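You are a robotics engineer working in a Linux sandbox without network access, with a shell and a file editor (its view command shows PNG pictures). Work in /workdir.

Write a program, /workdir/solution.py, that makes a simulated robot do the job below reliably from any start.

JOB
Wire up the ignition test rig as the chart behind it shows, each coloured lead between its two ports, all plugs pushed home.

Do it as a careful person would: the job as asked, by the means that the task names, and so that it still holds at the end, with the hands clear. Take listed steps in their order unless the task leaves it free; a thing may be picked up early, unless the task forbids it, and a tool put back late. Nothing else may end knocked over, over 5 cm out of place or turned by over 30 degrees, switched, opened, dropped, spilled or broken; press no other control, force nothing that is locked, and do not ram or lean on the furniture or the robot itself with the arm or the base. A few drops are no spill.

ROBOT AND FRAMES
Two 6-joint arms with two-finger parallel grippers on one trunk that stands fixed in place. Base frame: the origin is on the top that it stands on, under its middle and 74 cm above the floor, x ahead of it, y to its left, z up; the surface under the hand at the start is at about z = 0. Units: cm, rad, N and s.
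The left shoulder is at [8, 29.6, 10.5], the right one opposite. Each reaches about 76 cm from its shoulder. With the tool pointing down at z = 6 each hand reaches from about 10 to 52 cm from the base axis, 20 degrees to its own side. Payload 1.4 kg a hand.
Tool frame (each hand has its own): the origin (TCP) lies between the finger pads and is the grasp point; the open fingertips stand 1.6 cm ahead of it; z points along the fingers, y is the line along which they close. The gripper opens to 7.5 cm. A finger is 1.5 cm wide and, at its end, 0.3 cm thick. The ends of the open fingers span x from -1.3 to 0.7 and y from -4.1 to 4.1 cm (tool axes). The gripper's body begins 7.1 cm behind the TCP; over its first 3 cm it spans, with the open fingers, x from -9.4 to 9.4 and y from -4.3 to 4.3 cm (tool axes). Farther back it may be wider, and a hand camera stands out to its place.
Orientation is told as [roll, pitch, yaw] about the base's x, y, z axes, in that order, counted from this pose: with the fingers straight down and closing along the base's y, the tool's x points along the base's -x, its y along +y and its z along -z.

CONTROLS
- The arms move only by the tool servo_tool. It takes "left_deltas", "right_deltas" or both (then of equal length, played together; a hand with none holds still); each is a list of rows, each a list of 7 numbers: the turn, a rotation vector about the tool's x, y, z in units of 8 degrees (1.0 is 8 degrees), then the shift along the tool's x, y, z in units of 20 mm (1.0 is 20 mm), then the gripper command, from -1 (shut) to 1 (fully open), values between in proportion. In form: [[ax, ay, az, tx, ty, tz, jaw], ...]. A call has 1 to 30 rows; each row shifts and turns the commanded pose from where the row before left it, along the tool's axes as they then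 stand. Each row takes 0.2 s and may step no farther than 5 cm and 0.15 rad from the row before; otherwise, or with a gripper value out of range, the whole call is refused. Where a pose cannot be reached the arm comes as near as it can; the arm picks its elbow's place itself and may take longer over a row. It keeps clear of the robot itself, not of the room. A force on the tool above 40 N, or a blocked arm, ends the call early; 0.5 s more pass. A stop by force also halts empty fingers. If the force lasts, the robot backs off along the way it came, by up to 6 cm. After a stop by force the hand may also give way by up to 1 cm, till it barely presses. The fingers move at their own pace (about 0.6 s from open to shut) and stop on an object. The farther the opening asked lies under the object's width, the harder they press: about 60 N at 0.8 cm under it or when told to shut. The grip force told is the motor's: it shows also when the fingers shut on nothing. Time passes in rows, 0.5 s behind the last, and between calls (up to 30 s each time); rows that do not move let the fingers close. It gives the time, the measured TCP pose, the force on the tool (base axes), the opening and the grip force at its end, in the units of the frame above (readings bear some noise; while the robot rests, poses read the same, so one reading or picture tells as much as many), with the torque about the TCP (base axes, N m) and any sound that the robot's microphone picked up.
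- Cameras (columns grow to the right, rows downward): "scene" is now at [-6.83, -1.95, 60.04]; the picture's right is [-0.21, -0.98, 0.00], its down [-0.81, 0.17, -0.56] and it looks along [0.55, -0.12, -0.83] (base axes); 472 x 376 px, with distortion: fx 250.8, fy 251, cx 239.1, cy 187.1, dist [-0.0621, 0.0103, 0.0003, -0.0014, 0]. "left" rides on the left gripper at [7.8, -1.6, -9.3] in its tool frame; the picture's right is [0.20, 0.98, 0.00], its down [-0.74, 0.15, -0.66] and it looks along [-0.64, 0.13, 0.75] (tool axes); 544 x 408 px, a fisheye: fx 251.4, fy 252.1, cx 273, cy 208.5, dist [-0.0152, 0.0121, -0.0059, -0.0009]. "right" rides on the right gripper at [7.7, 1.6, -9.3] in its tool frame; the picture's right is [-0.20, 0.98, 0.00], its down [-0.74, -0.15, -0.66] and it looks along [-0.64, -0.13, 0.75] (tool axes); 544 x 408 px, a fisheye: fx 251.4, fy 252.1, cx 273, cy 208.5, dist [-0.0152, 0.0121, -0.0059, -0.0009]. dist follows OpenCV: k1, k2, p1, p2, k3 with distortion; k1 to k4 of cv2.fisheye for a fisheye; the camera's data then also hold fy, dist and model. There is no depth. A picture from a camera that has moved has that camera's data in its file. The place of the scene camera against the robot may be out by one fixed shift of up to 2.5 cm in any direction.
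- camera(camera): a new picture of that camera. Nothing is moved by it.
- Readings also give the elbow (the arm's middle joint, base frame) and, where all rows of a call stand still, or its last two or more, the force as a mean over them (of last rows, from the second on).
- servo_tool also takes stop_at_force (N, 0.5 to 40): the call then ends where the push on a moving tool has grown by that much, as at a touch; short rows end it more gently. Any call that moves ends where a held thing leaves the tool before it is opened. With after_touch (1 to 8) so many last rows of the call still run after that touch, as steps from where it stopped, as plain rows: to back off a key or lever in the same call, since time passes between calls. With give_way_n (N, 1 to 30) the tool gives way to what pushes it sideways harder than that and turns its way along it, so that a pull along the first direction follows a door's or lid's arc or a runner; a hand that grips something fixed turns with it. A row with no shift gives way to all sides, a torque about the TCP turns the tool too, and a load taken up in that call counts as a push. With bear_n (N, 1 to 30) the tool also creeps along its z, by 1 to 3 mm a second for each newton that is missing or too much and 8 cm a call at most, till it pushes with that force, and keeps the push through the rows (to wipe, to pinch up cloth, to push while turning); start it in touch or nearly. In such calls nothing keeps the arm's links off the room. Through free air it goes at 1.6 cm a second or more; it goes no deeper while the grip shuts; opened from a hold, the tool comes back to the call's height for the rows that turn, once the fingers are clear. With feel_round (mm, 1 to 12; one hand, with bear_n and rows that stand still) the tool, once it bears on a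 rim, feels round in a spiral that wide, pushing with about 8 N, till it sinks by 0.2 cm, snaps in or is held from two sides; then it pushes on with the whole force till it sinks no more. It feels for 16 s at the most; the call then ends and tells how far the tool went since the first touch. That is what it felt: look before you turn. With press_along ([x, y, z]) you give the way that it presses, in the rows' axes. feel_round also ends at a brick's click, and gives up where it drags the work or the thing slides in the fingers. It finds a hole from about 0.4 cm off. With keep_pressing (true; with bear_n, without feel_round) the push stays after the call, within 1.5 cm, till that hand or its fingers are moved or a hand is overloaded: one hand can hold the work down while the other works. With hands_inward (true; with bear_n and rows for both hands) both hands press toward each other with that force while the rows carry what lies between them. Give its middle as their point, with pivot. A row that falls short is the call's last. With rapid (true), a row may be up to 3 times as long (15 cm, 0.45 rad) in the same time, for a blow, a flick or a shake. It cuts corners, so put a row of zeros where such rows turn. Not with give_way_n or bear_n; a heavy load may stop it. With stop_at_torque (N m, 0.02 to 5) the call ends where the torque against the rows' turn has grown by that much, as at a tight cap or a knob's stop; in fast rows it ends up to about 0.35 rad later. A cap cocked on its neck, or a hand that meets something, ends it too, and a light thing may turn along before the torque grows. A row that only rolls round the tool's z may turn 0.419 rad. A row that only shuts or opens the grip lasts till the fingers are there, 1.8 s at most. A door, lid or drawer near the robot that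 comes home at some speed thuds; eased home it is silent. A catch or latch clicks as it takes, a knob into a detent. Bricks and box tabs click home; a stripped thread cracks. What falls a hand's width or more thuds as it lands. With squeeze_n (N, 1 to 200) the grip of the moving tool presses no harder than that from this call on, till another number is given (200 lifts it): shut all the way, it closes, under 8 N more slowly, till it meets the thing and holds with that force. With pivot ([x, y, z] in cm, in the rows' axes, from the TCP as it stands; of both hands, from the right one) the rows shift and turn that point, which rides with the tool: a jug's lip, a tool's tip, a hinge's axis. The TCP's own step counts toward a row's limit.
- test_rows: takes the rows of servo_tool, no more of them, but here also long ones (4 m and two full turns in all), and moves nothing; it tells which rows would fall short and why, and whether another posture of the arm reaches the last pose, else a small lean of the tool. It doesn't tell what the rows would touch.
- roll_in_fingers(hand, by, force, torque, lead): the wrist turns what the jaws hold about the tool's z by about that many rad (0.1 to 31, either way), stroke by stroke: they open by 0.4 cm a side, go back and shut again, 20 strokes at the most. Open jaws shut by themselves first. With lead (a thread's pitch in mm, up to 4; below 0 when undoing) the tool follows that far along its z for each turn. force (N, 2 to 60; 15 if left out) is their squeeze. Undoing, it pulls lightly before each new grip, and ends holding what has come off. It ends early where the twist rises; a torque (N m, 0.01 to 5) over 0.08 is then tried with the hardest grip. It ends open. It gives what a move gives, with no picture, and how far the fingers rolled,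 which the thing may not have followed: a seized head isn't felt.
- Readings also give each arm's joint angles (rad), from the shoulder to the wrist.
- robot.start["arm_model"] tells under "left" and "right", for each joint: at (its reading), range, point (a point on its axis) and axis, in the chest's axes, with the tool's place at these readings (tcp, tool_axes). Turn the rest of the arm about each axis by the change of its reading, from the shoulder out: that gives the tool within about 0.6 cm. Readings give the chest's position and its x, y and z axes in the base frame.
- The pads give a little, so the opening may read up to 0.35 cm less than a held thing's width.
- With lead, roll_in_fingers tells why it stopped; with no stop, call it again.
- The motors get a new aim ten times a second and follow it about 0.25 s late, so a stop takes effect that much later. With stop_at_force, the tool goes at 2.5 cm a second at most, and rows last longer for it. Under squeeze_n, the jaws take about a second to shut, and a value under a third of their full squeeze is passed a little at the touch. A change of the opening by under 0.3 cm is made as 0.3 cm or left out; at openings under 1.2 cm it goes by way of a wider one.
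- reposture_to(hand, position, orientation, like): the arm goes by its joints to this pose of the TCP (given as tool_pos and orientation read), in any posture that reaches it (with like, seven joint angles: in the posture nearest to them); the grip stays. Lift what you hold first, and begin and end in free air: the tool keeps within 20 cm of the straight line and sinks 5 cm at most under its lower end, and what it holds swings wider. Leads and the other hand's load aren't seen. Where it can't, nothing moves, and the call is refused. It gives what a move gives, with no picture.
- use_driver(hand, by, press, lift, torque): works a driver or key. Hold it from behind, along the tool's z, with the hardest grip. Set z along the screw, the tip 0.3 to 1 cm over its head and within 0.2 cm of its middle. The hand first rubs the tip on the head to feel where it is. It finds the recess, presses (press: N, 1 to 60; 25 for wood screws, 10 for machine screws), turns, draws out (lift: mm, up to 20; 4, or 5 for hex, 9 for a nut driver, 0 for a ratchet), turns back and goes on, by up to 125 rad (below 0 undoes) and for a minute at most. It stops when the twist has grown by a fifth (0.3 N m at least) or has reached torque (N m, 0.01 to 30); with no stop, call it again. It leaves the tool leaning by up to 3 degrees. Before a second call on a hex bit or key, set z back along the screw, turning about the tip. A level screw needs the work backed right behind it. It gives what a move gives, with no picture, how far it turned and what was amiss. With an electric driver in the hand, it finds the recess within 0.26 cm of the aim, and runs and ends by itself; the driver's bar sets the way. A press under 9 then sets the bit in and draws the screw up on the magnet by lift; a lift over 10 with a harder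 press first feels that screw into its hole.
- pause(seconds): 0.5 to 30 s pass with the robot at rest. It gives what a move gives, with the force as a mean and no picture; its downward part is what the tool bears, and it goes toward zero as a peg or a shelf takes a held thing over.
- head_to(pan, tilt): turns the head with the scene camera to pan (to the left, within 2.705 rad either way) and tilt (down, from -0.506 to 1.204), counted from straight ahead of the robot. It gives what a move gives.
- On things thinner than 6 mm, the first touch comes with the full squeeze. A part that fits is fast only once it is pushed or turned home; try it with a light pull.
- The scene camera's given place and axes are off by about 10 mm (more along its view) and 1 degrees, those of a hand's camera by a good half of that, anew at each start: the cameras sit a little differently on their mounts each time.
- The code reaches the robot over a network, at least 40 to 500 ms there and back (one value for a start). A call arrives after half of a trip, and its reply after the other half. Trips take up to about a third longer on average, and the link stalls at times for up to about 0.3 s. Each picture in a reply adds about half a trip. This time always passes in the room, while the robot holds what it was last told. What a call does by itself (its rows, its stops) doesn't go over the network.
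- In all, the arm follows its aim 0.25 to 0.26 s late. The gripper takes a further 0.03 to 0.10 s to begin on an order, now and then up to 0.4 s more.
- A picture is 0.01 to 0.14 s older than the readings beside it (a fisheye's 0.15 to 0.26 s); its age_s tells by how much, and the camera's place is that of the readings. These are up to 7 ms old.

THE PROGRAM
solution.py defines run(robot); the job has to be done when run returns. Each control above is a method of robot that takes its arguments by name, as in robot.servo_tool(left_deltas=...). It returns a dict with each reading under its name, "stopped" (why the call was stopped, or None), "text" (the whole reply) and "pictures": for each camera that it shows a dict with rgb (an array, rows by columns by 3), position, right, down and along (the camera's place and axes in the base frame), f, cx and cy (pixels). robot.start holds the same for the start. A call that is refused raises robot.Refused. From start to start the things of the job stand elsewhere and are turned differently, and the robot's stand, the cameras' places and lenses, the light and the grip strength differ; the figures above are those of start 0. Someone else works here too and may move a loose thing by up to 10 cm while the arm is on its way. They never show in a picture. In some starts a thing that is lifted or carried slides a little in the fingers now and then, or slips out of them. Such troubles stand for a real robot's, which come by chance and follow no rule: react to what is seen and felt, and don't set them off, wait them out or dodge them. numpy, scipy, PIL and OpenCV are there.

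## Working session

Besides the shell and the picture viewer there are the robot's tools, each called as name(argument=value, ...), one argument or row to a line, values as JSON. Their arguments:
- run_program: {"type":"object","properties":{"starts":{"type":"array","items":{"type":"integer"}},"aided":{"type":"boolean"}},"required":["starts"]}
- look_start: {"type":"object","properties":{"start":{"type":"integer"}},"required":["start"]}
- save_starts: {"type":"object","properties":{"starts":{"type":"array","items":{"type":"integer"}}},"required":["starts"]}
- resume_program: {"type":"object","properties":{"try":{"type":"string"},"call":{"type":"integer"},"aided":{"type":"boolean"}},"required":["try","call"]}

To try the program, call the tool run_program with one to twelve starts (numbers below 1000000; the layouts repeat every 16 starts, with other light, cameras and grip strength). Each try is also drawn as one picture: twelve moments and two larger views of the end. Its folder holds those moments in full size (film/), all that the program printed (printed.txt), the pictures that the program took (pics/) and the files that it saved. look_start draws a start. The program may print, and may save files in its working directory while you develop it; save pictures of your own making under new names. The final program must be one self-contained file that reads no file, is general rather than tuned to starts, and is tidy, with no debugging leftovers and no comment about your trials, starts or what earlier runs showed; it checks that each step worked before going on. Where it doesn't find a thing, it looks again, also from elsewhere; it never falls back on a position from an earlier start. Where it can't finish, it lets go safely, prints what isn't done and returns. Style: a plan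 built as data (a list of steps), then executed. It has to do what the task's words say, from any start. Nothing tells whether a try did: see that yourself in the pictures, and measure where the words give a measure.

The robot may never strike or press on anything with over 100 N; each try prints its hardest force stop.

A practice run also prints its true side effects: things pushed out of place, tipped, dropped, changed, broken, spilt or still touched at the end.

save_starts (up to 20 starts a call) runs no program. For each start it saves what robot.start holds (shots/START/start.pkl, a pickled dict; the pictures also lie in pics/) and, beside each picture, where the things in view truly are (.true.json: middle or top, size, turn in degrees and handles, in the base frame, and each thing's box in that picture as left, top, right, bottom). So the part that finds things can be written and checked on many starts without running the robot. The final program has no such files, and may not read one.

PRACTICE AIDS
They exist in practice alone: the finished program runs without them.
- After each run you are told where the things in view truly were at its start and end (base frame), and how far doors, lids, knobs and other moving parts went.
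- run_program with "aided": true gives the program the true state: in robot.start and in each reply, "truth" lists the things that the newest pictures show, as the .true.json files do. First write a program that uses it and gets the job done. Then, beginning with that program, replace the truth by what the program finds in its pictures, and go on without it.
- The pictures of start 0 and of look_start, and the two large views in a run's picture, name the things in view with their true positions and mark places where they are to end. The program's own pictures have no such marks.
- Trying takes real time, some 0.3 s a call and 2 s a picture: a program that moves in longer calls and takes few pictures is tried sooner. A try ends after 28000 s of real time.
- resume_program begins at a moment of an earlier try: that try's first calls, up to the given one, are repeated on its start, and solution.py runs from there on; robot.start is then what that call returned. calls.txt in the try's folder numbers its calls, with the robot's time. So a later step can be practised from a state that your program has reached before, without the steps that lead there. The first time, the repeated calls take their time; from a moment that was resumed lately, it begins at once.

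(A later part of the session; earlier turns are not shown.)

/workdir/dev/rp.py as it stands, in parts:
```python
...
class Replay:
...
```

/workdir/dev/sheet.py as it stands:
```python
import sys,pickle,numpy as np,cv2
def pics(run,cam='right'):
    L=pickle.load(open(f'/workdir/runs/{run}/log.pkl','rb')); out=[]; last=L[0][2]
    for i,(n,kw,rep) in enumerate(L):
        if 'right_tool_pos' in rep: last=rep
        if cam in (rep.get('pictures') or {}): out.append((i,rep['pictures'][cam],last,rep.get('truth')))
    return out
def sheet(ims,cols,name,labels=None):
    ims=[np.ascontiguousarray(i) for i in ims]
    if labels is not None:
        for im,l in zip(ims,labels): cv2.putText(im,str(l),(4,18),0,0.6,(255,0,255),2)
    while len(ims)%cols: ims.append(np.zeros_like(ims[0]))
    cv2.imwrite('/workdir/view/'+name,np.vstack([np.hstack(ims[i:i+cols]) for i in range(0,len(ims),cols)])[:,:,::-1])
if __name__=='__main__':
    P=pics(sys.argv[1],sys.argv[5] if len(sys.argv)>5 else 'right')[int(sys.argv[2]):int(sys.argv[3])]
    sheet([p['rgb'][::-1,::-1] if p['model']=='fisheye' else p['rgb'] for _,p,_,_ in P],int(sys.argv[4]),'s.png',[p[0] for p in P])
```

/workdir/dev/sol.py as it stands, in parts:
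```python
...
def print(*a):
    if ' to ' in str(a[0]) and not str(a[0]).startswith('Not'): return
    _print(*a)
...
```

```bash
cd /workdir/runs; f(){ awk -v a=$2 -v b=$3 '$1>=a && $1<=b' $1/notes.txt | grep -E "push|STOP|INSP|REGR|held|closed|LAG| in | plug " | cut -c1-125; echo; }; f 018_start2 472 500; f 018_start6 380 405; f 018_start7 92 130 | tail -16; cd ../dev; python3 - <<'E'
from rp import *
import collections
for s in (1,2,3,4,5,6,7,8):
    R=Replay('018_start%d'%s); print(s,[(i,str(r.get('heard'))[:40]) for i,(n,k,r) in enumerate(R.L) if r.get('heard')][-3:])
E
```

```text
 474    plug [-27.11 -3.37 4.23] [0.09 -0.04 -0.30] truth [-26.96 -1.95 4.20] -45.00 92
 474    held 41.13 -0.18 -0.23
 481    plug [-26.93 -3.11 4.22] [0.02 -0.25 -0.14] truth [-26.75 -1.73 4.20] -45.00 92
 484       in 0.20 [-0.10 0.02 0.09] [-0.03 0.29 0.34]
 485       in 0.60 [0.00 -0.34 -0.18] [-0.75 -0.11 0.18]
 486    push 4 False [0.21 -0.98 0.07] [0.04 -0.30 -0.19] 1.10 [-1.90 1.20 -2.10]
 487    push 8 False [0.26 -0.64 0.07] [0.33 -0.12 -0.51] 1.10 [-1.70 3.00 -4.80]
 488    plug [-27.00 -2.06 4.17] [0.17 -0.13 -0.25] truth [-26.83 -0.68 4.20] -45.00 92
 489    push 11 False [0.06 -0.43 -0.04] [0.22 0.27 -0.21] 1.10 [-2.00 4.40 -8.30]
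 490    push 14 False [0.13 -0.14 -0.02] [-0.02 0.56 -0.28] 1.10 [-5.80 -1.30 -7.10]
 491    push 17 False [0.15 0.07 -0.00] [-0.37 -0.20 -0.32] 1.10 [-9.00 -4.40 -2.60]
 492    push 20 False [0.24 0.20 0.03] [-0.51 -0.12 -0.18] 1.10 [-12.70 -7.10 0.50]
 493    push 23 False [0.25 0.23 0.06] [-0.57 -0.34 -0.37] 1.10 [-13.00 -9.50 -0.10]
 494    push 26 False [0.30 0.30 0.09] [-0.62 -0.03 -0.34] 1.10 [-17.50 -14.40 0.30]
 495    push 29 False [0.31 0.36 0.16] [-0.92 -0.39 -0.57] 1.10 [-18.00 -15.60 1.30]
 496    push 0 False [0.01 -0.16 -0.22] [-1.30 0.20 0.47] 1.10 [-3.90 -3.90 3.30]

 381    plug [-27.01 -3.33 4.12] [-0.05 -0.00 -0.27] truth [-27.00 -3.27 4.10] -45.00 91
 381    held 40.53 -0.31 -0.16
 386    plug [-27.04 -3.02 4.22] [-0.13 -0.01 0.08] truth [-27.07 -2.92 4.20] -45.00 91
 392       in 0.20 [0.04 -0.07 0.03] [0.13 0.15 -0.00]
 393       in 0.60 [0.03 -0.02 -0.07] [-0.27 -0.15 0.02]
 394    push 4 False [0.09 -0.62 0.02] [0.24 0.24 -0.15] 1.10 [-2.50 -2.30 -1.40]
 395    push 8 False [0.03 -0.14 0.07] [0.70 0.37 -0.50] 1.10 [-1.40 2.50 -5.00]
 396    plug [-27.00 -1.48 4.12] [0.49 0.27 -0.33] truth [-27.00 -1.43 4.20] -45.00 92
 397    push 11 False [0.04 -0.03 -0.05] [-0.18 0.19 -0.22] 1.10 [-4.20 -1.90 -1.80]
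 398    push 14 True [0.07 0.30 -0.02] [0.22 0.19 -0.50] 1.10 [-7.30 -2.30 -1.40]
 399    push 0 True [-0.02 0.07 -0.18] [-0.36 0.50 0.04] 1.10 [0.70 2.90 -0.40]
 405    plug [-27.00 -1.39 4.22] [-0.40 -2.04 -0.73] truth [-27.00 -1.01 4.20] -45.00 91
 405 INSPECT red KEY BATT 0.09

 103    push 14 True [-0.12 0.12 0.05] [-0.20 -1.05 0.67] 1.09 [-11.30 -7.70 -1.50]
 104    push 0 True [0.07 -0.25 -0.02] [-1.24 0.12 -0.16] 1.09 [0.30 -0.30 1.40]
 110    plug [25.50 -1.45 4.25] [1.16 28.73 0.76] truth [24.86 -2.28 4.20] -45.00 89
 110 INSPECT white COIL SPARK 0.15
 112 REGRIP 52 0
 117 closed 1.11
 118    push 8 False [-0.22 0.16 0.08] [-0.45 0.00 0.39] 1.11 [-9.80 -4.50 -0.20]
 119    push 14 False [-0.37 0.41 0.12] [-0.84 -0.48 0.54] 1.11 [-16.80 -8.90 1.30]
 120    push 19 False [-0.45 0.59 0.12] [-1.35 -0.14 0.70] 1.09 [-21.60 -15.90 5.20]
 121    push 23 False [-0.55 0.71 0.18] [-1.41 0.13 0.72] 1.09 [-25.80 -18.40 3.80]
 122    push 26 False [-0.64 0.84 0.16] [-1.40 -0.31 0.60] 1.09 [-25.80 -21.80 7.20]
 123 STOP ['stopped in row 2 (right hand): the force on the tool passed its limit at 40 N (the readings are from after the st
 128    LAG [-0.09 -0.65 0.00] [-1.73 0.67 -0.74]
 129    plug [25.51 -1.31 4.22] [0.40 11.76 0.88] truth [24.86 -2.14 4.20] -45.00 89
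 129 INSPECT white COIL SPARK 0.01

1 [(300, 'snap'), (343, 'snap'), (409, 'snap')]
2 [(274, 'snap'), (397, 'snap'), (442, 'snap')]
3 [(440, 'snap'), (484, 'snap'), (551, 'snap')]
4 [(381, 'snap'), (425, 'snap'), (469, 'snap')]
5 [(417, 'snap'), (513, 'snap'), (554, 'snap')]
6 [(304, 'snap'), (351, 'snap'), (398, 'snap')]
7 [(336, 'snap'), (387, 'snap'), (437, 'snap')]
8 [(319, 'snap'), (377, 'snap'), (421, 'snap')]
```

```bash
cd /workdir; ls; ls src dev | head -100; wc -l src/*.py
```

```text
dev
pics
runs
shots
solution.py
src
start0
view
dev:
allplugs.py
ba.py
ba_003_start0.pkl
cam.py
cases.py
crop.py
data.py
debug.py
e1.py
e2.py
e3.py
e4.py
e5.py
e6.py
e7.py
e8.py
e9.py
explib.py
h1.py
h2.py
h3.py
h4.py
l1.py
mk.sh
rp.py
sheet.py
sm.py
sol.py
start0.py
t1.py
t2.py
t3.py
t4.py
t5.py
t6.py
t7.py
t8.py
t9.py
v1.py
v2.py
v3.py
v4.py
v5.py
v6.py
x1.py
x2.py
x3.py

src:
a_head.py
b_view.py
c_plug.py
d_bear.py
e_hand.py
f_job.py
  171 src/a_head.py
  202 src/b_view.py
  263 src/c_plug.py
   81 src/d_bear.py
  188 src/e_hand.py
  362 src/f_job.py
 1267 total
```

```bash
cd /workdir; cat src/f_job.py
```

```text
# ---------------------------------------------------------------- the job

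def grip(tilt, roll=0, yaw=0):
    """The hand's pose in the frame of a plug that it takes from the bench."""
    hand = stance(0, 0, 0, tilt, yaw, roll)
    lower_finger = (NARROW / 2 + 0.2) * abs(hand[2, 1])
    return shifted(hand, (0, -0.45, 0.06 - BODY[2] + lower_finger) - place(hand, FINGERTIP))


def tilt_of(held):
    """By how many degrees the fingers lean forward when a plug held in them is level."""
    return np.degrees(np.arctan2(held[2, 1], -held[2, 2]))


def between_pads(held):
    """A plug's pose in the tool frame once the pads have centred it and laid it parallel to them."""
    along = unit(held[:3, 1] * [1, 0, 1])
    return pose(held[:3, 3] * [1, 0, 1], turn_of(np.array([-AHEAD, along, np.cross(-AHEAD, along)]).T))


def at_port(port, gap, roll=0):
    """The pose of a plug in line with a port, with a gap between its body and the module."""
    return pose(port_point(port) - (BODY[1] + gap) * AHEAD, np.radians(roll) * AHEAD)


def gap_of(plug):
    return -plug[1, 3] - BODY[1]


class Job:
    TRIES = 4
    SURVEY = [(9, -12, 13.5, 15), (22, -10, 13, 20, -20), (26, -7, 9, 40), (14, -7, 9, 40),
              (0, -7, 9, 40), (-4, -12, 14, 10), (-16, -7, 9, 40), (-20, -10, 14, 10, 20),
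              (-27, -6, 9, 35)]
    LOOKOUTS = grid([-30, -15, 0, 12, 24], [-10, -22])
    GRIPS = sorted(grid([40, 25, 10, -5, -20], [0, -10, 10, -20, 20, -30, 30], [0, 20, -20]),
                   key=lambda each: 0.8 * (each[0] < 40) - each[0] / 20
                   + (each[1] / 14) ** 2 + abs(each[2]) / 14)
    ROLLS = (0, 10, -10, 20, 30, 40, 50)
    PROBES = 0.2 * np.array([(0, 0), (0, 0), (0, 1), (0, -1), (1, 0), (-1, 0)])
    WIGGLE = np.array([(0, -0.1), (0, -0.35), (0, 0.15), (0.4, -0.1), (-0.4, -0.1), (0, -0.1)])
    HOME_GAP = 0.15

    def __init__(self, robot):
        self.robot = robot
        self.hand = self.bearings = None
        self.held = None  # the pose of the plug in the fingers, in the tool frame
        self.overview = None  # the last picture of the bench before a port
        self.doubted = []  # where a plug was seen, but was not there on a closer look
        self.connected = set()

    def find_rig(self):
        """Find the rig with the scene camera, turning the head if need be."""
        start = self.robot.start
        rig = spot_rig(View(start["pictures"]["scene"]))
        for pan in (-0.3, 0.3, -0.8, 0.8):
            if rig is None:
                self.robot.head_to(pan=pan, tilt=0.9)
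                rig = spot_rig(View(self.robot.camera(camera="scene")["pictures"]["scene"]))
        if rig is None:
            raise Trouble("the rig is not seen")
        mount = inverse(told_pose(start)) @ View(start["pictures"]["right"]).told
        self.bearings = Bearings(Kinematics(start), rig, mount)
        self.hand = Hand(self.robot, self.bearings, self.connected)

    def survey(self):
        """Look along the rig to learn where it, the hand and the fingers truly are."""
        bearings, views = self.bearings, []
        for place_ in self.SURVEY:
            if not self.hand.travel(stance(*place_)):
                note("survey skip", place_)  #D
                continue
            view = self.hand.picture()
            if not views:
                view.pose = match_colours(view)
            bearings.fix(view, *((1.8, 8) if len(views) < 3 else (1.0, 3)))
            seen = bearings.fix(view, 0.6, 3)
            note("survey", place_, len(seen))  #D
            if len(seen) >= (2 if views else 4):
                bearings.learn(view, seen)
                views.append(view)
        if len(views) < 4:
            raise Trouble("the ports are not seen")
        bearings.mount = find_mount(views, bearings.mount)
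        note("values", bearings.values[:2], np.degrees(bearings.values[2:9]), bearings.values[9:12], np.degrees(bearings.values[12:]))  #D
        for view in views:
            bearings.expect(view)
            bearings.fix(view)
        for module in MODULES:
            front = np.array([module.middle, -15, 5])
            nearest = min(views, key=lambda each: np.linalg.norm(each.pose[:3, 3] - front))
            bearings.marks += label_marks(nearest, module)
        note("marks", len(bearings.marks))  #D

    def wire(self, colour):
        """Connect a lead, first at the end with the shorter way, as each end drags the other."""
        ports = CHART[colour]
        if self.connected.isdisjoint(ports):
            with suppress(Trouble):
                plugs = sorted(self.search(colour, 2, ports), key=lambda plug: plug[0, 3])
                ends = zip(sorted(ports, key=PORTS.get), (plugs[0], plugs[-1]))
                ways = {port: apart(plug, at_port(port, 0)) for port, plug in ends}
                ports = sorted(ports, key=ways.get)
        for port in ports:
            self.connect(colour, port)

    def connect(self, colour, port):
        """See to it that a plug of a colour is home in a port."""
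        self.connected.discard(port)
        for tries_left in range(self.TRIES, -1, -1):
            try:
                self.let_go(colour, port)
                gap = self.inspect(colour, port)
                note("INSPECT", colour, port, gap)  #D
                if gap is not None and gap < self.HOME_GAP:
                    self.connected.add(port)
                    break
                if tries_left and gap is None:
                    self.pick(colour, self.find(colour, port))
                    self.press(self.enter(colour, port), (11, 14, 17, 20, 23, 26, 29))
                elif tries_left:
                    self.press(self.take_at_port(colour, port, gap), (8, 14, 19, 23, 26, 29, 32, 32))
            except Trouble as trouble:
                note("TROUBLE", trouble)  #D
                print(f"{colour} to {port}: {trouble}")
        self.doubted.clear()

    def inspect(self, colour, port):
        """The gap between a module and the plug in one of its ports, or None if there is no plug."""
        self.hand.asked_opening = WIDE
        x = PORTS[port]
        if not any(self.hand.travel(stance(*each)) for each in (
                (x, -6, 11, 10), (x - 2, -7, 11, 20, -20), (x - 7, -8, 11, 20, -30), (x - 3, -7, 9, 35))):
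            self.hand.come_free()
            raise Trouble("the port is out of reach")
        view = self.overview = self.hand.look()
        if find_mark(view, ring_mark(port), 0.3) is not None:
            return None
        plug = find_plugged(view, colour, at_port(port, 0.3))
        if plug is not None: note_plug(colour, plug, self)  #D
        return None if plug is None else gap_of(plug)

    def search(self, colour, count, ports):
        """The poses of a count of loose plugs, looked for from more and more places near ports."""
        seen, middle = [], np.mean([PORTS[port] for port in ports])
        self.hand.asked_opening = WIDE
        for x, y in sorted(self.LOOKOUTS, key=lambda each: np.hypot(each[0] - middle, each[1] + 5)):
            if any(self.hand.travel(stance(x, y, *each)) for each in ((12, 5), (11, 20), (11, 20, -30))):
                seen = distinct(seen + spot_plugs(self.hand.look(), colour))
            else:  #D
                note("lookout skip", x, y)  #D
            doubts = [2 * (not each.sure) + any(apart(each.pose, gone) < 1.5 for gone in self.doubted)
                      for each in seen]
            if doubts.count(0) >= count:
                break
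        if not seen:
            raise Trouble("no plug is seen")
        return [seen[index].pose for index in np.argsort(doubts, kind="stable")[:count]]

    def find(self, colour, port):
        """The pose of the loose plug that lies on the port's side of its lead."""
        other, = set(CHART[colour]) - {port}
        ports = [port] if other in self.connected else [port, other]
        return max(self.search(colour, len(ports), ports),
                   key=lambda plug: plug[0, 3] * (PORTS[port] - PORTS[other]))

    def pick(self, colour, plug):
        """Take a plug from the bench, at the tilt for plugging it in if the arm can."""
        hand = self.hand
        hand.asked_opening = NARROW
        for angles in self.GRIPS:
            grasp = grip(*angles)
            if hand.travel(*approach(plug @ grasp, 4.5 * UP)):
                break
        else:
            raise Trouble("the plug is out of reach")
        note("PICK", colour, plug[:2, 3], np.degrees(turn_of(plug)[2]), "grip", angles.astype(int))  #D
        plug = self.confirm(colour, plug)
        note_plug(colour, plug, self)  #D
        if not hand.reaches(plug @ grasp):
            raise Trouble("the plug lies otherwise than it seemed")
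        hand.settle(shifted(plug @ grasp, 1.6 * UP), 0.15)
        if hand.touch_down((plug @ grasp)[2, 3]) > 1:
            raise Trouble("something is under the fingers")
        self.close_on(plug, sink=(NARROW / 2 - BODY[0]) * abs(grasp[2, 1]))

    def confirm(self, colour, plug):
        """The exact pose of a plug that the hand hovers over, if it still lies there. One that is
        missed here, found again and missed again is hidden by a lead, and is taken on trust."""
        for rise in (0, 3):
            if rise:
                self.hand.steer(shifted(self.hand.where(), rise * UP))
            for each in spot_plugs(self.hand.look(), colour, [plug]):
                if each.sure and alike(each.pose, plug, 2):
                    return each.pose
        if any(alike(plug, each, 1) for each in self.doubted):
            return plug
        self.doubted.append(plug)
        raise Trouble("the plug is gone")

    def close_on(self, plug, sink=0.0):
        """Shut the fingers on a plug; rolled fingers sink meanwhile, to stay down on the bench."""
        self.held = between_pads(inverse(self.hand.where()) @ shifted(plug, sink * UP))
        self.hand.set_opening(SHUT, -sink * UP)
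        note("closed", self.hand.opening)  #D
        if not self.holds_plug():
            raise Trouble("the fingers did not get the plug")

    def holds_plug(self):
        return self.hand.asked_opening == SHUT and abs(self.hand.opening - 2 * BODY[0] + 0.1) < 0.25

    def watch(self, colour, least=1.0):
        """Look how the plug sits in the fingers now, and give its pose. It has not slid if its
        rear end, which shows best, has shifted by fewer than least pixels."""
        view = self.hand.look()
        hand = self.hand.where()
        plug = find_held(view, colour, hand @ between_pads(self.held))
        if plug is None or not self.holds_plug():
            raise Trouble("the plug has slipped")
        now, before = (view.pixels(place(each, -BODY[1] * AHEAD)) for each in (plug, hand @ self.held))
        note("   moved", np.linalg.norm(now - before), tilt_of(inverse(hand) @ plug) - tilt_of(self.held))  #D
        if np.linalg.norm(now - before) >= least:
            self.held = inverse(hand) @ plug
        note_plug(colour, hand @ self.held, self)  #D
        return hand @ self.held

    def well_held(self):
        """Whether the fingers hold the plug firmly and will stay off the module when it is home."""
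        _, along, height = place(inverse(self.held), FINGERTIP)
        note("   held", tilt_of(self.held), along, height)  #D
        return 34 < tilt_of(self.held) < 56 and -1.1 < along < 0.25 and height < 0.15

    def carry(self, colour, port):
        """Bring the plug near its port, rolled as far as the arm needs, and give its pose at home.
        It is looked at beside the port, where the ring is not behind it."""
        for _ in range(3):
            tilt = tilt_of(self.held)
            if not 34 < tilt < 56:
                break
            for roll in self.ROLLS:
                home = at_port(port, 0, roll)
                way = approach(home @ inverse(self.held), -3 * AHEAD)
                if self.hand.travel(shifted(way[0], (1.8, -1, 0.6)), *way):
                    break
            else:
                raise Trouble("the port is out of reach")
            note("CARRY", roll)  #D
            self.watch(colour, 0)
            if abs(tilt_of(self.held) - tilt) < 4:
                return home
        raise Trouble("the plug has to be taken anew")

    def enter(self, colour, port):
        """Bring the pin into a port as far as it goes easily, and give the plug's pose at home."""
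        hand = self.hand
        home = self.carry(colour, port)
        hand.snapped = False
        for across, up in self.PROBES:
            def before(gap):
                return shifted(home, (across, -gap, up)) @ inverse(self.held)

            note("probe", across, up)  #D
            hand.steer(before(PIN_LENGTH + 1.2))
            for margin, tolerance in ((0.7, 0.08), (0.4, 0.05)):
                if not self.well_held():
                    raise Trouble("the plug has slid in the fingers")
                hand.settle(before(PIN_LENGTH + margin), tolerance, (1, 0, 1))
                self.watch(colour)
            hand.settle(before(PIN_LENGTH + 0.2), 0.05, (1, 0, 1))
            for depth in (0.2, 0.6):
                hand.steer(before(PIN_LENGTH - depth))
                e = difference(hand.where(), before(PIN_LENGTH - depth)); note("      in", depth, e[:3], np.degrees(e[3:]))  #D
            for force in (4, 8):
                hand.push(before(0), force, self.WIGGLE * force / 8)
            if hand.snapped or gap_of(self.watch(colour)) < PIN_LENGTH - 0.35:
                return home
            hand.push(before(0), 0, [(0, 0)])
        hand.steer(shifted(hand.where(), -2 * AHEAD))
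        raise Trouble("the pin does not find the port")

    def take_at_port(self, colour, port, gap):
        """Take hold of a plug that is not yet home, with the wrist low for a harder push."""
        hand = self.hand
        hand.asked_opening = NARROW
        for tilt, roll in grid([52, 46, 40], self.ROLLS):
            plug = at_port(port, gap, roll)
            if hand.travel(*approach(plug @ grip(tilt), 3 * plug[:3, 2])):
                break
        else:
            raise Trouble("the port is out of reach")
        note("REGRIP", tilt, roll)  #D
        hand.look()
        hand.settle(plug @ grip(tilt), 0.1)
        hand.snapped = False
        self.close_on(plug)
        return at_port(port, 0, roll)

    def press(self, home, forces):
        """Push the plug in harder and harder, wiggling it, till it has snapped home."""
        goal = home @ inverse(self.held)
        for force in forces:
            self.hand.push(goal, force, self.WIGGLE)
            if self.hand.snapped:
                break
        self.hand.push(goal, 0, [(0, 0)])

    def let_go(self, colour, port):
        """Leave what the fingers hold in its port or on the bench, and lift the hand off it."""
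        hand = self.hand
        if self.holds_plug() and gap_of(hand.where() @ self.held) > PIN_LENGTH - 0.3:
            self.lay_down(colour, port)
        if hand.asked_opening == SHUT:
            hand.set_opening(NARROW)
        with suppress(Trouble):
            hand.rise()

    def lay_down(self, colour, port):
        """Lay the plug on a free spot near its port, pointing at the rig, where it is easy to take."""
        hand, tilt = self.hand, np.clip(tilt_of(self.held), -5, 40)
        spots = grid(PORTS[port] + np.arange(-12, 13), [-6, -8, -10, -12])
        spots = sorted(spots, key=lambda spot: np.hypot(spot[0] - PORTS[port], spot[1] + 7)
                       + 150 * clutter(self.overview, set(CHART) - {colour}, *spot))
        lowest = np.vstack([FINGERTIP, place(self.held, grid(0, [-BODY[1], BODY[1]], -BODY[2]))])
        for x, y in spots:
            goal = stance(x, y, 0, tilt)
            goal = shifted(goal, -place(goal, lowest)[:, 2].min() * UP)
            if hand.travel(*approach(goal, 2 * UP), pose((x - 1, y, BODY[2])) @ grip(40)):
                note("LAY", x, y, tilt)  #D
                hand.look()
                hand.settle(shifted(goal, 1.2 * UP), 0.3)
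                break
        else:
            hand.come_free()
            goal = shifted(hand.where(), -place(hand.where(), lowest)[:, 2].min() * UP)
            hand.steer(shifted(goal, 2 * UP))
        hand.touch_down(goal[2, 3])

    def withdraw(self):
        """Open the hand and take it well away from the leads."""
        self.hand.set_opening(WIDE)
        self.hand.come_free()
        self.hand.travel(stance(0, -12, 13, 10))


def make_plan():
    """The steps, each a method of Job with its arguments. The leads come round three times, to
    check them, and to make up for what another lead was in the way of."""
    wiring = [(Job.wire, colour) for colour in CHART]
    return [(Job.find_rig,), (Job.survey,), *wiring * 3, (Job.withdraw,)]


def run(robot):
    job = Job(robot)
    try:
        for step, *arguments in make_plan():
            step(job, *arguments)
    except (Trouble, robot.Refused) as trouble:
        print("Gave up:", trouble)
    missing = [f"{colour} to {port}" for colour, ports in CHART.items() for port in ports
               if port not in job.connected]
    print("Not connected: " + ", ".join(missing) if missing else "All leads are connected.")
```

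```bash
cd /workdir; cat src/e_hand.py
```

```text
# ---------------------------------------------------------------- the hand

def told_pose(reply):
    """The tool's pose as read, in the base frame."""
    turn = Rotation.from_euler("xyz", reply["right_orientation"]).as_matrix()
    return pose(reply["right_tool_pos"], turn_of(turn @ np.diag([-1.0, 1, -1])))


def clears_rig(hand, plugged):
    """Whether the fingers and the gripper stay off the modules and the plugs in some ports."""
    x, y, z = place(hand, np.vstack([np.linspace([0.7 * end, side, 1.6], [8.5 * end, 3 * side, -7.1], 19)
                                     for end in (-1, 1) for side in (-1.5, 0, 1.5)])).T
    front = -0.3 if hand[2, 3] < 4 else 0.3
    hits = [(np.abs(x - each.middle) < each.width / 2 + 1) & (y > front) & (z < each.highest + 0.5)
            for each in MODULES]
    hits += [(np.abs(x - PORTS[port]) < 0.6) & (y > -3.6) & (z < PORT_HEIGHT + 0.6) for port in plugged]
    return not np.any(hits)


def approach(goal, start):
    """Poses that lead to a goal from a shift away."""
    return [shifted(goal, share * start) for share in (1, 0.75, 0.5, 0.25, 0)]


class Hand:
    """The right hand, moved and watched in the rig frame."""

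    TRAVEL_HEIGHT = 8.5
    CROSSING = stance(-5, -9, 11, 25)  # free on all sides, for ways that cannot be straight
    MOST_TRIM = np.repeat([0.9, 0.04], 3)  # of a command against its goal
    MOST_LAG = np.repeat([0.5, 0.025], 3)  # of the tool against its command, in free air

    def __init__(self, robot, bearings, plugged):
        self.robot, self.bearings, self.plugged = robot, bearings, plugged
        self.told = self.command = told_pose(robot.start)
        self.asked_opening, self.opening = WIDE, robot.start["right_opening"]
        self.error = np.zeros(6)  # of the bearings, where the hand looked last
        self.sag = np.zeros(3)  # from the tool to its command, where the hand settled last
        self.snapped = False

    def where(self):
        return nudged(self.bearings.hand(self.told), self.error)

    def rows(self, commands, step):
        """The rows that lead through commanded poses in steps no longer than step."""
        rows = []
        for start, end in zip([self.command, *commands], commands):
            change = inverse(start) @ end
            shift, turn = change[:3, 3], turn_of(change)
            count = 1 + int(max(np.linalg.norm(shift), 25 * np.linalg.norm(turn)) / step)
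            for index in range(count):
                row = np.r_[turn / np.radians(8), shift @ pose(turn=turn * index / count)[:3, :3] / 2]
                rows.append([*map(float, row / count), 2 * self.asked_opening / WIDE - 1])
        return rows

    def servo(self, rows, **options):
        """Run rows, and tell whether the tool stopped at a touch that was asked for."""
        reply = self.robot.servo_tool(right_deltas=rows, **options)
        self.told, self.opening = told_pose(reply), reply["right_opening"]
        self.snapped |= "snap" in str(reply.get("heard"))
        touched = "lies on the row's line" in reply["text"]
        if (reply["stopped"] and not touched) or "out of reach" in reply["text"]:
            self.command = self.told
            note("STOP", [l for l in reply["text"].split("\n") if "stopped" in l or "reach" in l])  #D
            raise Trouble("the arm was stopped")
        return touched

    def play(self, commands, step=3.0, rest=2):
        """Run through commanded poses and rest for some rows."""
        rows = self.rows([*commands, *[commands[-1]] * rest], step)
        for first in range(0, len(rows), 30):
            self.servo(rows[first:first + 30])
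        self.command = commands[-1]

    def catch_up(self):
        """Forget what the arm could not follow of the command, as the robot does without a word."""
        lag = difference(self.command, self.told)
        if np.any(np.abs(lag) > self.MOST_LAG): note("   LAG", lag[:3], np.degrees(lag[3:]))  #D
        self.command = nudged(self.told, np.clip(lag, -self.MOST_LAG, self.MOST_LAG))

    def set_opening(self, opening, shift=(0, 0, 0)):
        self.asked_opening = opening
        self.play([shifted(self.command, shift)], rest=4)

    def reaches(self, goal):
        return (clears_rig(goal, self.plugged)
                and self.bearings.arm.solve(self.bearings.reading(goal))[1] > 0.02)

    def above(self, low):
        """A pose lifted to the height of travel, and drawn off the rig and toward the crossing."""
        shift = 2 * unit((self.CROSSING - low)[:3, 3] * [1, 1, 0]) * (low[2, 3] < self.TRAVEL_HEIGHT - 1)
        shift[1:] = min(shift[1], -6 - low[1, 3]), max(self.TRAVEL_HEIGHT - low[2, 3], 0)
        return shifted(low, shift)

    def travel(self, goal, *onward):
        """Go over the things on the bench to a pose, if the arm can, and can go on through the
        poses onward with room to spare."""
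        if not all(self.reaches(each) for each in (goal, *onward)):
            return False
        leaving, arriving = self.above(self.where()), self.above(goal)
        spare = [shifted(each, (side, -0.6, -1)) for each in onward[::-2] for side in (-0.6, 0.6)]
        for way in ([leaving, arriving, goal], [leaving, self.CROSSING, arriving, goal]):
            commands = [self.bearings.reading(each) for each in (*way, *onward, *spare)]
            rows = next(rows for step in 2 * 1.3 ** np.arange(20)
                        if len(rows := self.rows(commands, step)) <= 30)
            verdict = self.robot.test_rows(right_deltas=rows)["text"]
            if "every row is in reach" in verdict:
                self.error = np.zeros(6)
                self.play(commands[:len(way)], 2.0 if self.asked_opening == SHUT else 3.5)
                self.catch_up()
                return True
            if "no clear posture" in verdict:
                break
        return False

    def rise(self):
        """Lift the hand along the planes of its pads, and then to the height of travel."""
        here = self.where()
        if here[2, 3] < self.TRAVEL_HEIGHT - 1:
            self.steer(shifted(here, 2 * unit(UP - here[2, 1] * here[:3, 1])))
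        if apart(self.above(self.where()), self.where()) > 0.5:
            self.steer(self.above(self.where()), 3)

    def come_free(self):
        """Head for the crossing, as far as the arm gets."""
        for move in (self.rise, lambda: self.play([self.bearings.reading(self.CROSSING)])):
            with suppress(Trouble):
                move()
        self.catch_up()

    def steer(self, goal, step=1.5):
        """Move by what is missing to a pose nearby."""
        aim = nudged(self.bearings.hand(self.command), difference(goal, self.where()))
        trim = np.clip(difference(aim, goal) + self.error, -self.MOST_TRIM, self.MOST_TRIM)
        self.play([self.bearings.reading(nudged(goal, trim - self.error))], step)

    def settle(self, goal, tolerance, weights=(1, 1, 1)):
        """Steer in free air till the joints' friction leaves no more than tolerance."""
        for _ in range(6):
            self.steer(goal)
            e = difference(self.where(), goal); t = difference(self.command, self.told)  #D
            note("      settle", e[:3], np.degrees(e[3:]), "trim", t[:3])  #D
            if np.linalg.norm(difference(goal, self.where())[:3] * weights) < tolerance:
                break
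        self.sag = difference(self.command, self.told)[:3]

    def touch_down(self, height):
        """Sink till the hand rests lightly at about a height, and tell how far above it that is.
        The joints' friction can pass for a touch, so one that comes early is tried harder."""
        left = np.inf
        for force in (4, 8, 12, 16):
            end = shifted(self.command, (height - 0.5 - self.where()[2, 3]) * UP)
            if self.servo(self.rows([end], 0.2)[:30], stop_at_force=force):
                end[2, 3] = self.told[2, 3]
            self.command = end
            self.catch_up()
            before, left = left, self.where()[2, 3] - height
            note("      touch", force, left, str(LAST["stopped"])[:18])  #D
            if left < 0.42 or (before - left < 0.1 and force > 8):
                break
        self.play([shifted(self.command, (self.told[2, 3] + self.sag[2] + 0.08 - self.command[2, 3]) * UP)])
        return left

    def push(self, goal, force, offsets):
        """Press toward the rig with a force, in line with a pose but for offsets across and up.
        A little of the force goes downward, which eases the wrist."""
        commands, vector = [], self.bearings.rig()[:3, :3] @ (force * (AHEAD - 0.12 * UP))
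        for across, up in offsets:
            aim = shifted(goal, (across, self.where()[1, 3] - goal[1, 3], up))
            reading = self.bearings.reading(nudged(aim, -self.error))
            commands += [shifted(self.bearings.arm.pushing(reading, vector), self.sag)] * 3
        self.play(commands, 1.5, 0)
        e = difference(self.where(), goal); note("   push", force, self.snapped, e[:3], np.degrees(e[3:]), self.opening, LAST.get("right_wrist_force"))  #D

    def picture(self):
        view = View(self.robot.camera(camera="right")["pictures"]["right"])
        self.told = view.told @ inverse(self.bearings.told_mount)
        self.bearings.expect(view)
        return view

    def look(self):
        """A picture with its pose; what it tells of the hand's place is kept."""
        view = self.picture()
        seen = self.bearings.fix(view)
        self.error = difference(view.pose @ inverse(self.bearings.mount), self.bearings.hand(self.told))
        note("   look", len(seen), self.error[:3], np.degrees(self.error[3:]))  #D
        return view
```

```bash
cd /workdir; cat src/a_head.py src/d_bear.py
```

```text
"""Wire up the ignition test rig with the right arm.

Lengths are in cm, angles in rad unless a name says degrees. A pose is a 4 x 4 matrix. Things are
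placed in the rig frame: its origin is on the bench under the STOP port, x runs to the right along
the fronts of the modules, y into them and z up. A plug's frame has its origin in the middle of the
body and y along the pin.
"""
from collections import namedtuple
from contextlib import suppress

import cv2
import numpy as np
from scipy import ndimage, optimize
from scipy.spatial.transform import Rotation

# The chart: each lead with its two ports. STOP stays empty.
CHART = {
    "white": ("TESTER PLUG", "COIL SPARK"),
    "green": ("UNIT COIL", "COIL UNIT"),
    "yellow": ("KEY OUT", "UNIT FEED"),
    "red": ("KEY BATT", "BATTERY PLUS"),
}

# The build of the rig, of a plug and of the fingers.
PORTS = {"KEY OUT": -31.0, "KEY BATT": -27.0, "BATTERY PLUS": -16.0, "UNIT FEED": -3.8,
         "UNIT STOP": 0.0, "UNIT COIL": 3.8, "TESTER PLUG": 14.5, "COIL SPARK": 25.5,
         "COIL UNIT": 29.5}
PORT_HEIGHT = 4.22
LABEL_HEIGHT = 1.7
Module = namedtuple("Module", "colour middle width top highest")
MODULES = [Module("grey", -29.0, 8.2, 7.0, 11.0), Module("black", -16.0, 11.0, 9.2, 10.2),
           Module("blue", 0.0, 11.8, 7.0, 8.2), Module("yellow", 14.5, 7.4, 7.0, 10.5),
           Module("red", 27.5, 8.2, 7.0, 11.0)]
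MODULE_DEPTH = 7.0
PLATE = 0.6  # the thickness of the plate under the modules
PLATE_EDGE = -1.0
BODY = np.array([0.6, 1.3, 0.6])  # half sizes
BODY_ROUNDING = 0.15
PIN_LENGTH = 1.4
SLEEVE_RADIUS = 0.37
FINGERTIP = np.array([0.5, 0, 1.6])  # the corner nearest to the camera, in the tool frame
FINGER_OUTLINES = np.array([  # wide open, as the hand's camera sees them
    [[-2.83, 3.75, -1.58], [-0.65, 3.71, 1.49], [0.5, 3.75, 1.6], [0.73, 3.93, 1.36],
     [0.84, 4.37, -1.45], [1.15, 5.51, -4.75]],
    [[-2.73, -3.74, -1.15], [-0.55, -3.74, 1.58], [0.5, -3.75, 1.6], [0.75, -3.86, 1.37],
     [1.16, -3.97, -1.78], [1.72, -4.75, -5.38]]])
WIDE, NARROW, SHUT = 7.5, 2.5, 0.0  # openings

RIGHT, AHEAD, UP = np.eye(3)


class Trouble(Exception):
    """A step did not work."""


# ---------------------------------------------------------------- geometry

def pose(position=(0, 0, 0), turn=(0, 0, 0)):
    """The pose at a position, turned by a rotation vector."""
    result = np.eye(4)
    result[:3, :3] = cv2.Rodrigues(np.array(turn, float))[0]
    result[:3, 3] = position
    return result


def inverse(frame):
    return np.linalg.inv(frame)


def place(frame, points):
    return np.asarray(points, float) @ frame[:3, :3].T + frame[:3, 3]


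def turn_of(matrix):
    return Rotation.from_matrix(matrix[:3, :3]).as_rotvec()


def nudged(frame, change):
    """A pose shifted and turned about its own origin, along the axes that it is given in."""
    result = pose(frame[:3, 3] + change[:3], change[3:6])
    result[:3, :3] = result[:3, :3] @ frame[:3, :3]
    return result


def shifted(frame, shift):
    return pose(shift) @ frame


def difference(frame, other):
    """The change that nudges the other pose onto the first."""
    return np.r_[frame[:3, 3] - other[:3, 3], turn_of(frame[:3, :3] @ other[:3, :3].T)]


def apart(frame, other):
    return np.linalg.norm(frame[:3, 3] - other[:3, 3])


def stance(x, y, z, tilt, yaw=0, roll=0):
    """A pose of the hand with its camera behind it. From straight down the fingers are tilted
    forward, rolled about y and turned to the left, by degrees."""
    turn = Rotation.from_euler("xyz", [tilt, roll, yaw], degrees=True).as_matrix()
    return pose((x, y, z), turn_of(turn @ -np.array([AHEAD, RIGHT, UP]).T))


def unit(vectors):
    return vectors / (np.linalg.norm(vectors, axis=-1, keepdims=True) + 1e-12)


def grid(*axes):
    """All combinations of the values of the axes, one to a row."""
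    return np.stack(np.meshgrid(*map(np.atleast_1d, axes), indexing="ij"), -1).reshape(-1, len(axes))


def climb(score, start, spread, rounds=12, count=300):
    """The values near start that score best, by the cross-entropy method, and their score."""
    random = np.random.default_rng(0)
    mean, covariance = np.array(start, float), np.diag(np.square(spread))
    for _ in range(rounds):
        trials = random.multivariate_normal(mean, covariance, count)
        best = trials[np.argsort(-score(trials))[:count // 8]]
        mean, covariance = best.mean(0), 0.75 * np.cov(best.T) + 0.25 * covariance
    return mean, float(score(mean[None])[0])


class Kinematics:
    """The right arm as its readings tell it, in the base frame."""

    JOINTS = [0, 1, 3, 4, 5, 6]
    STIFFNESS = np.array([200, 200, 200, 15.5, 13.5, 16])  # N m / rad
    MOST_GIVE = 0.32  # a joint that gives way by much more counts as blocked

    def __init__(self, start):
        model, chest = start["arm_model"]["right"], np.array(start["chest position"])
        self.at, self.range, points, axes = (
            np.array(model[key], float)[self.JOINTS] for key in ("at", "range", "point", "axis"))
        self.points, self.axes = points + chest, unit(axes)
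        self.tool = pose(model["tcp"] + chest, turn_of(np.array(model["tool_axes"]).T))

    def forward(self, angles):
        """The tool's pose and its Jacobian."""
        frame, points, axes = np.eye(4), [], []
        for point, axis, angle in zip(self.points, self.axes, angles - self.at):
            points.append(place(frame, point))
            axes.append(frame[:3, :3] @ axis)
            step = pose(turn=axis * angle)
            step[:3, 3] = point - step[:3, :3] @ point
            frame = frame @ step
        tool = frame @ self.tool
        return tool, np.hstack([np.cross(axes, tool[:3, 3] - points), axes]).T

    def solve(self, goal):
        """The joint angles for a pose, and how far they are from the nearest end of a range."""
        angles, weight = self.at.copy(), np.repeat([1.0, 20.0], 3)
        for _ in range(40):
            tool, jacobian = self.forward(angles)
            error, jacobian = weight * difference(goal, tool), weight[:, None] * jacobian
            if np.linalg.norm(error) < 0.01:
                return angles, min(np.min(angles - self.range[:, 0]),
                                   np.min(self.range[:, 1] - angles))
            step = np.linalg.solve(jacobian.T @ jacobian + 0.5 * np.eye(6), jacobian.T @ error)
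            angles += step * min(1, 0.5 / np.abs(step).max())
        return angles, -1.0

    def pushing(self, goal, force):
        """The pose to command so that the soft joints, given way, press with a force at goal."""
        angles = self.solve(goal)[0]
        tool, jacobian = self.forward(angles)
        give = jacobian[:3].T @ force / 100 / self.STIFFNESS
        give /= max(1, np.abs(give).max() / self.MOST_GIVE)
        return nudged(goal, difference(self.forward(angles + give)[0], tool))


class Bearings:
    """Where the right hand truly is in the rig frame, learnt from what its camera sees of the rig.

    The values are the rig's place and turn in the base frame, the errors of the six joint readings
    and the camera's error against the tool as read."""

    SPREAD = np.r_[5, 5, 0.2, np.radians([0.5, 0.7, 0.7, 1.5, 1.5, 2]), [0.7] * 3, np.radians([3] * 3)]
    PLAY = np.r_[[0.12] * 3, np.radians([0.3] * 3)]  # of the camera, from one picture to the next
    BLUR = 0.3  # px

    def __init__(self, arm, rig, mount):
        self.arm, self.told_mount, self.mount = arm, mount, mount
        self.prior = np.r_[rig[:2, 3], turn_of(rig)[2], np.zeros(12)]
        self.values = self.prior.copy()
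        self.marks = [ring_mark(port) for port in PORTS]
        self.records = []

    def rig(self, values=None):
        x, y, turn = (self.values if values is None else values)[:3]
        return pose((x, y, 0), (0, 0, turn))

    def camera(self, told, jacobian, values):
        """The camera's pose in the rig frame for a pose of the tool as read."""
        tool = nudged(told, jacobian @ values[3:9])
        return inverse(self.rig(values)) @ tool @ pose(values[9:12], values[12:15]) @ self.told_mount

    def jacobian(self, told):
        return self.arm.forward(self.arm.solve(told)[0])[1]

    def hand(self, told):
        """The hand's true pose in the rig frame for a pose of the tool as read."""
        return self.camera(told, self.jacobian(told), self.values) @ inverse(self.mount)

    def reading(self, hand):
        """The pose of the tool as read for a true pose of the hand in the rig frame."""
        told = self.rig() @ hand
        for _ in range(3):
            told = told @ inverse(self.hand(told)) @ hand
        return told

    def expect(self, view):
        """Give a picture of the hand's camera the pose that the readings suggest."""
        told = view.told @ inverse(self.told_mount)
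        view.pose = self.camera(told, self.jacobian(told), self.values)

    def fix(self, view, reach=0.8, looseness=1.0):
        """Correct a picture's pose by the marks that it shows, and give those that agree."""
        seen = [(mark.point, find_mark(view, mark, reach)) for mark in self.marks]
        seen = [(point, pixel) for point, pixel in seen if pixel is not None]
        while seen:
            points, pixels = map(np.array, zip(*seen))

            def errors(change):
                gaps = view.pixels(points, nudged(view.pose, change)) - pixels
                return np.r_[gaps.ravel() / self.BLUR, change / self.PLAY / looseness]

            result = optimize.least_squares(errors, np.zeros(6), x_scale=self.PLAY, loss="soft_l1", f_scale=2)
            misfits = np.linalg.norm(result.fun[:-6].reshape(-1, 2), axis=1) * self.BLUR
            if misfits.max() < 1.2:
                view.pose = nudged(view.pose, result.x)
                break
            del seen[misfits.argmax()]
        return seen

    def learn(self, view, seen):
        """Add the marks seen in a picture to what is known, and fit the values anew."""
        points, pixels = map(np.array, zip(*seen))
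        sway = np.array([(view.pixels(points, nudged(view.pose, change)) - view.pixels(points)).ravel()
                         for change in np.diag(self.PLAY)])
        scatter = np.linalg.cholesky(sway.T @ sway + self.BLUR ** 2 * np.eye(pixels.size))
        told = view.told @ inverse(self.told_mount)
        self.records.append((view, told, self.jacobian(told), points, pixels, inverse(scatter)))

        def errors(values):
            gaps = [weights @ (view.pixels(points, self.camera(told, jacobian, values)) - pixels).ravel()
                    for view, told, jacobian, points, pixels, weights in self.records]
            return np.concatenate(gaps + [(values - self.prior) / self.SPREAD])

        self.values = optimize.least_squares(errors, self.values, x_scale=self.SPREAD).x
```

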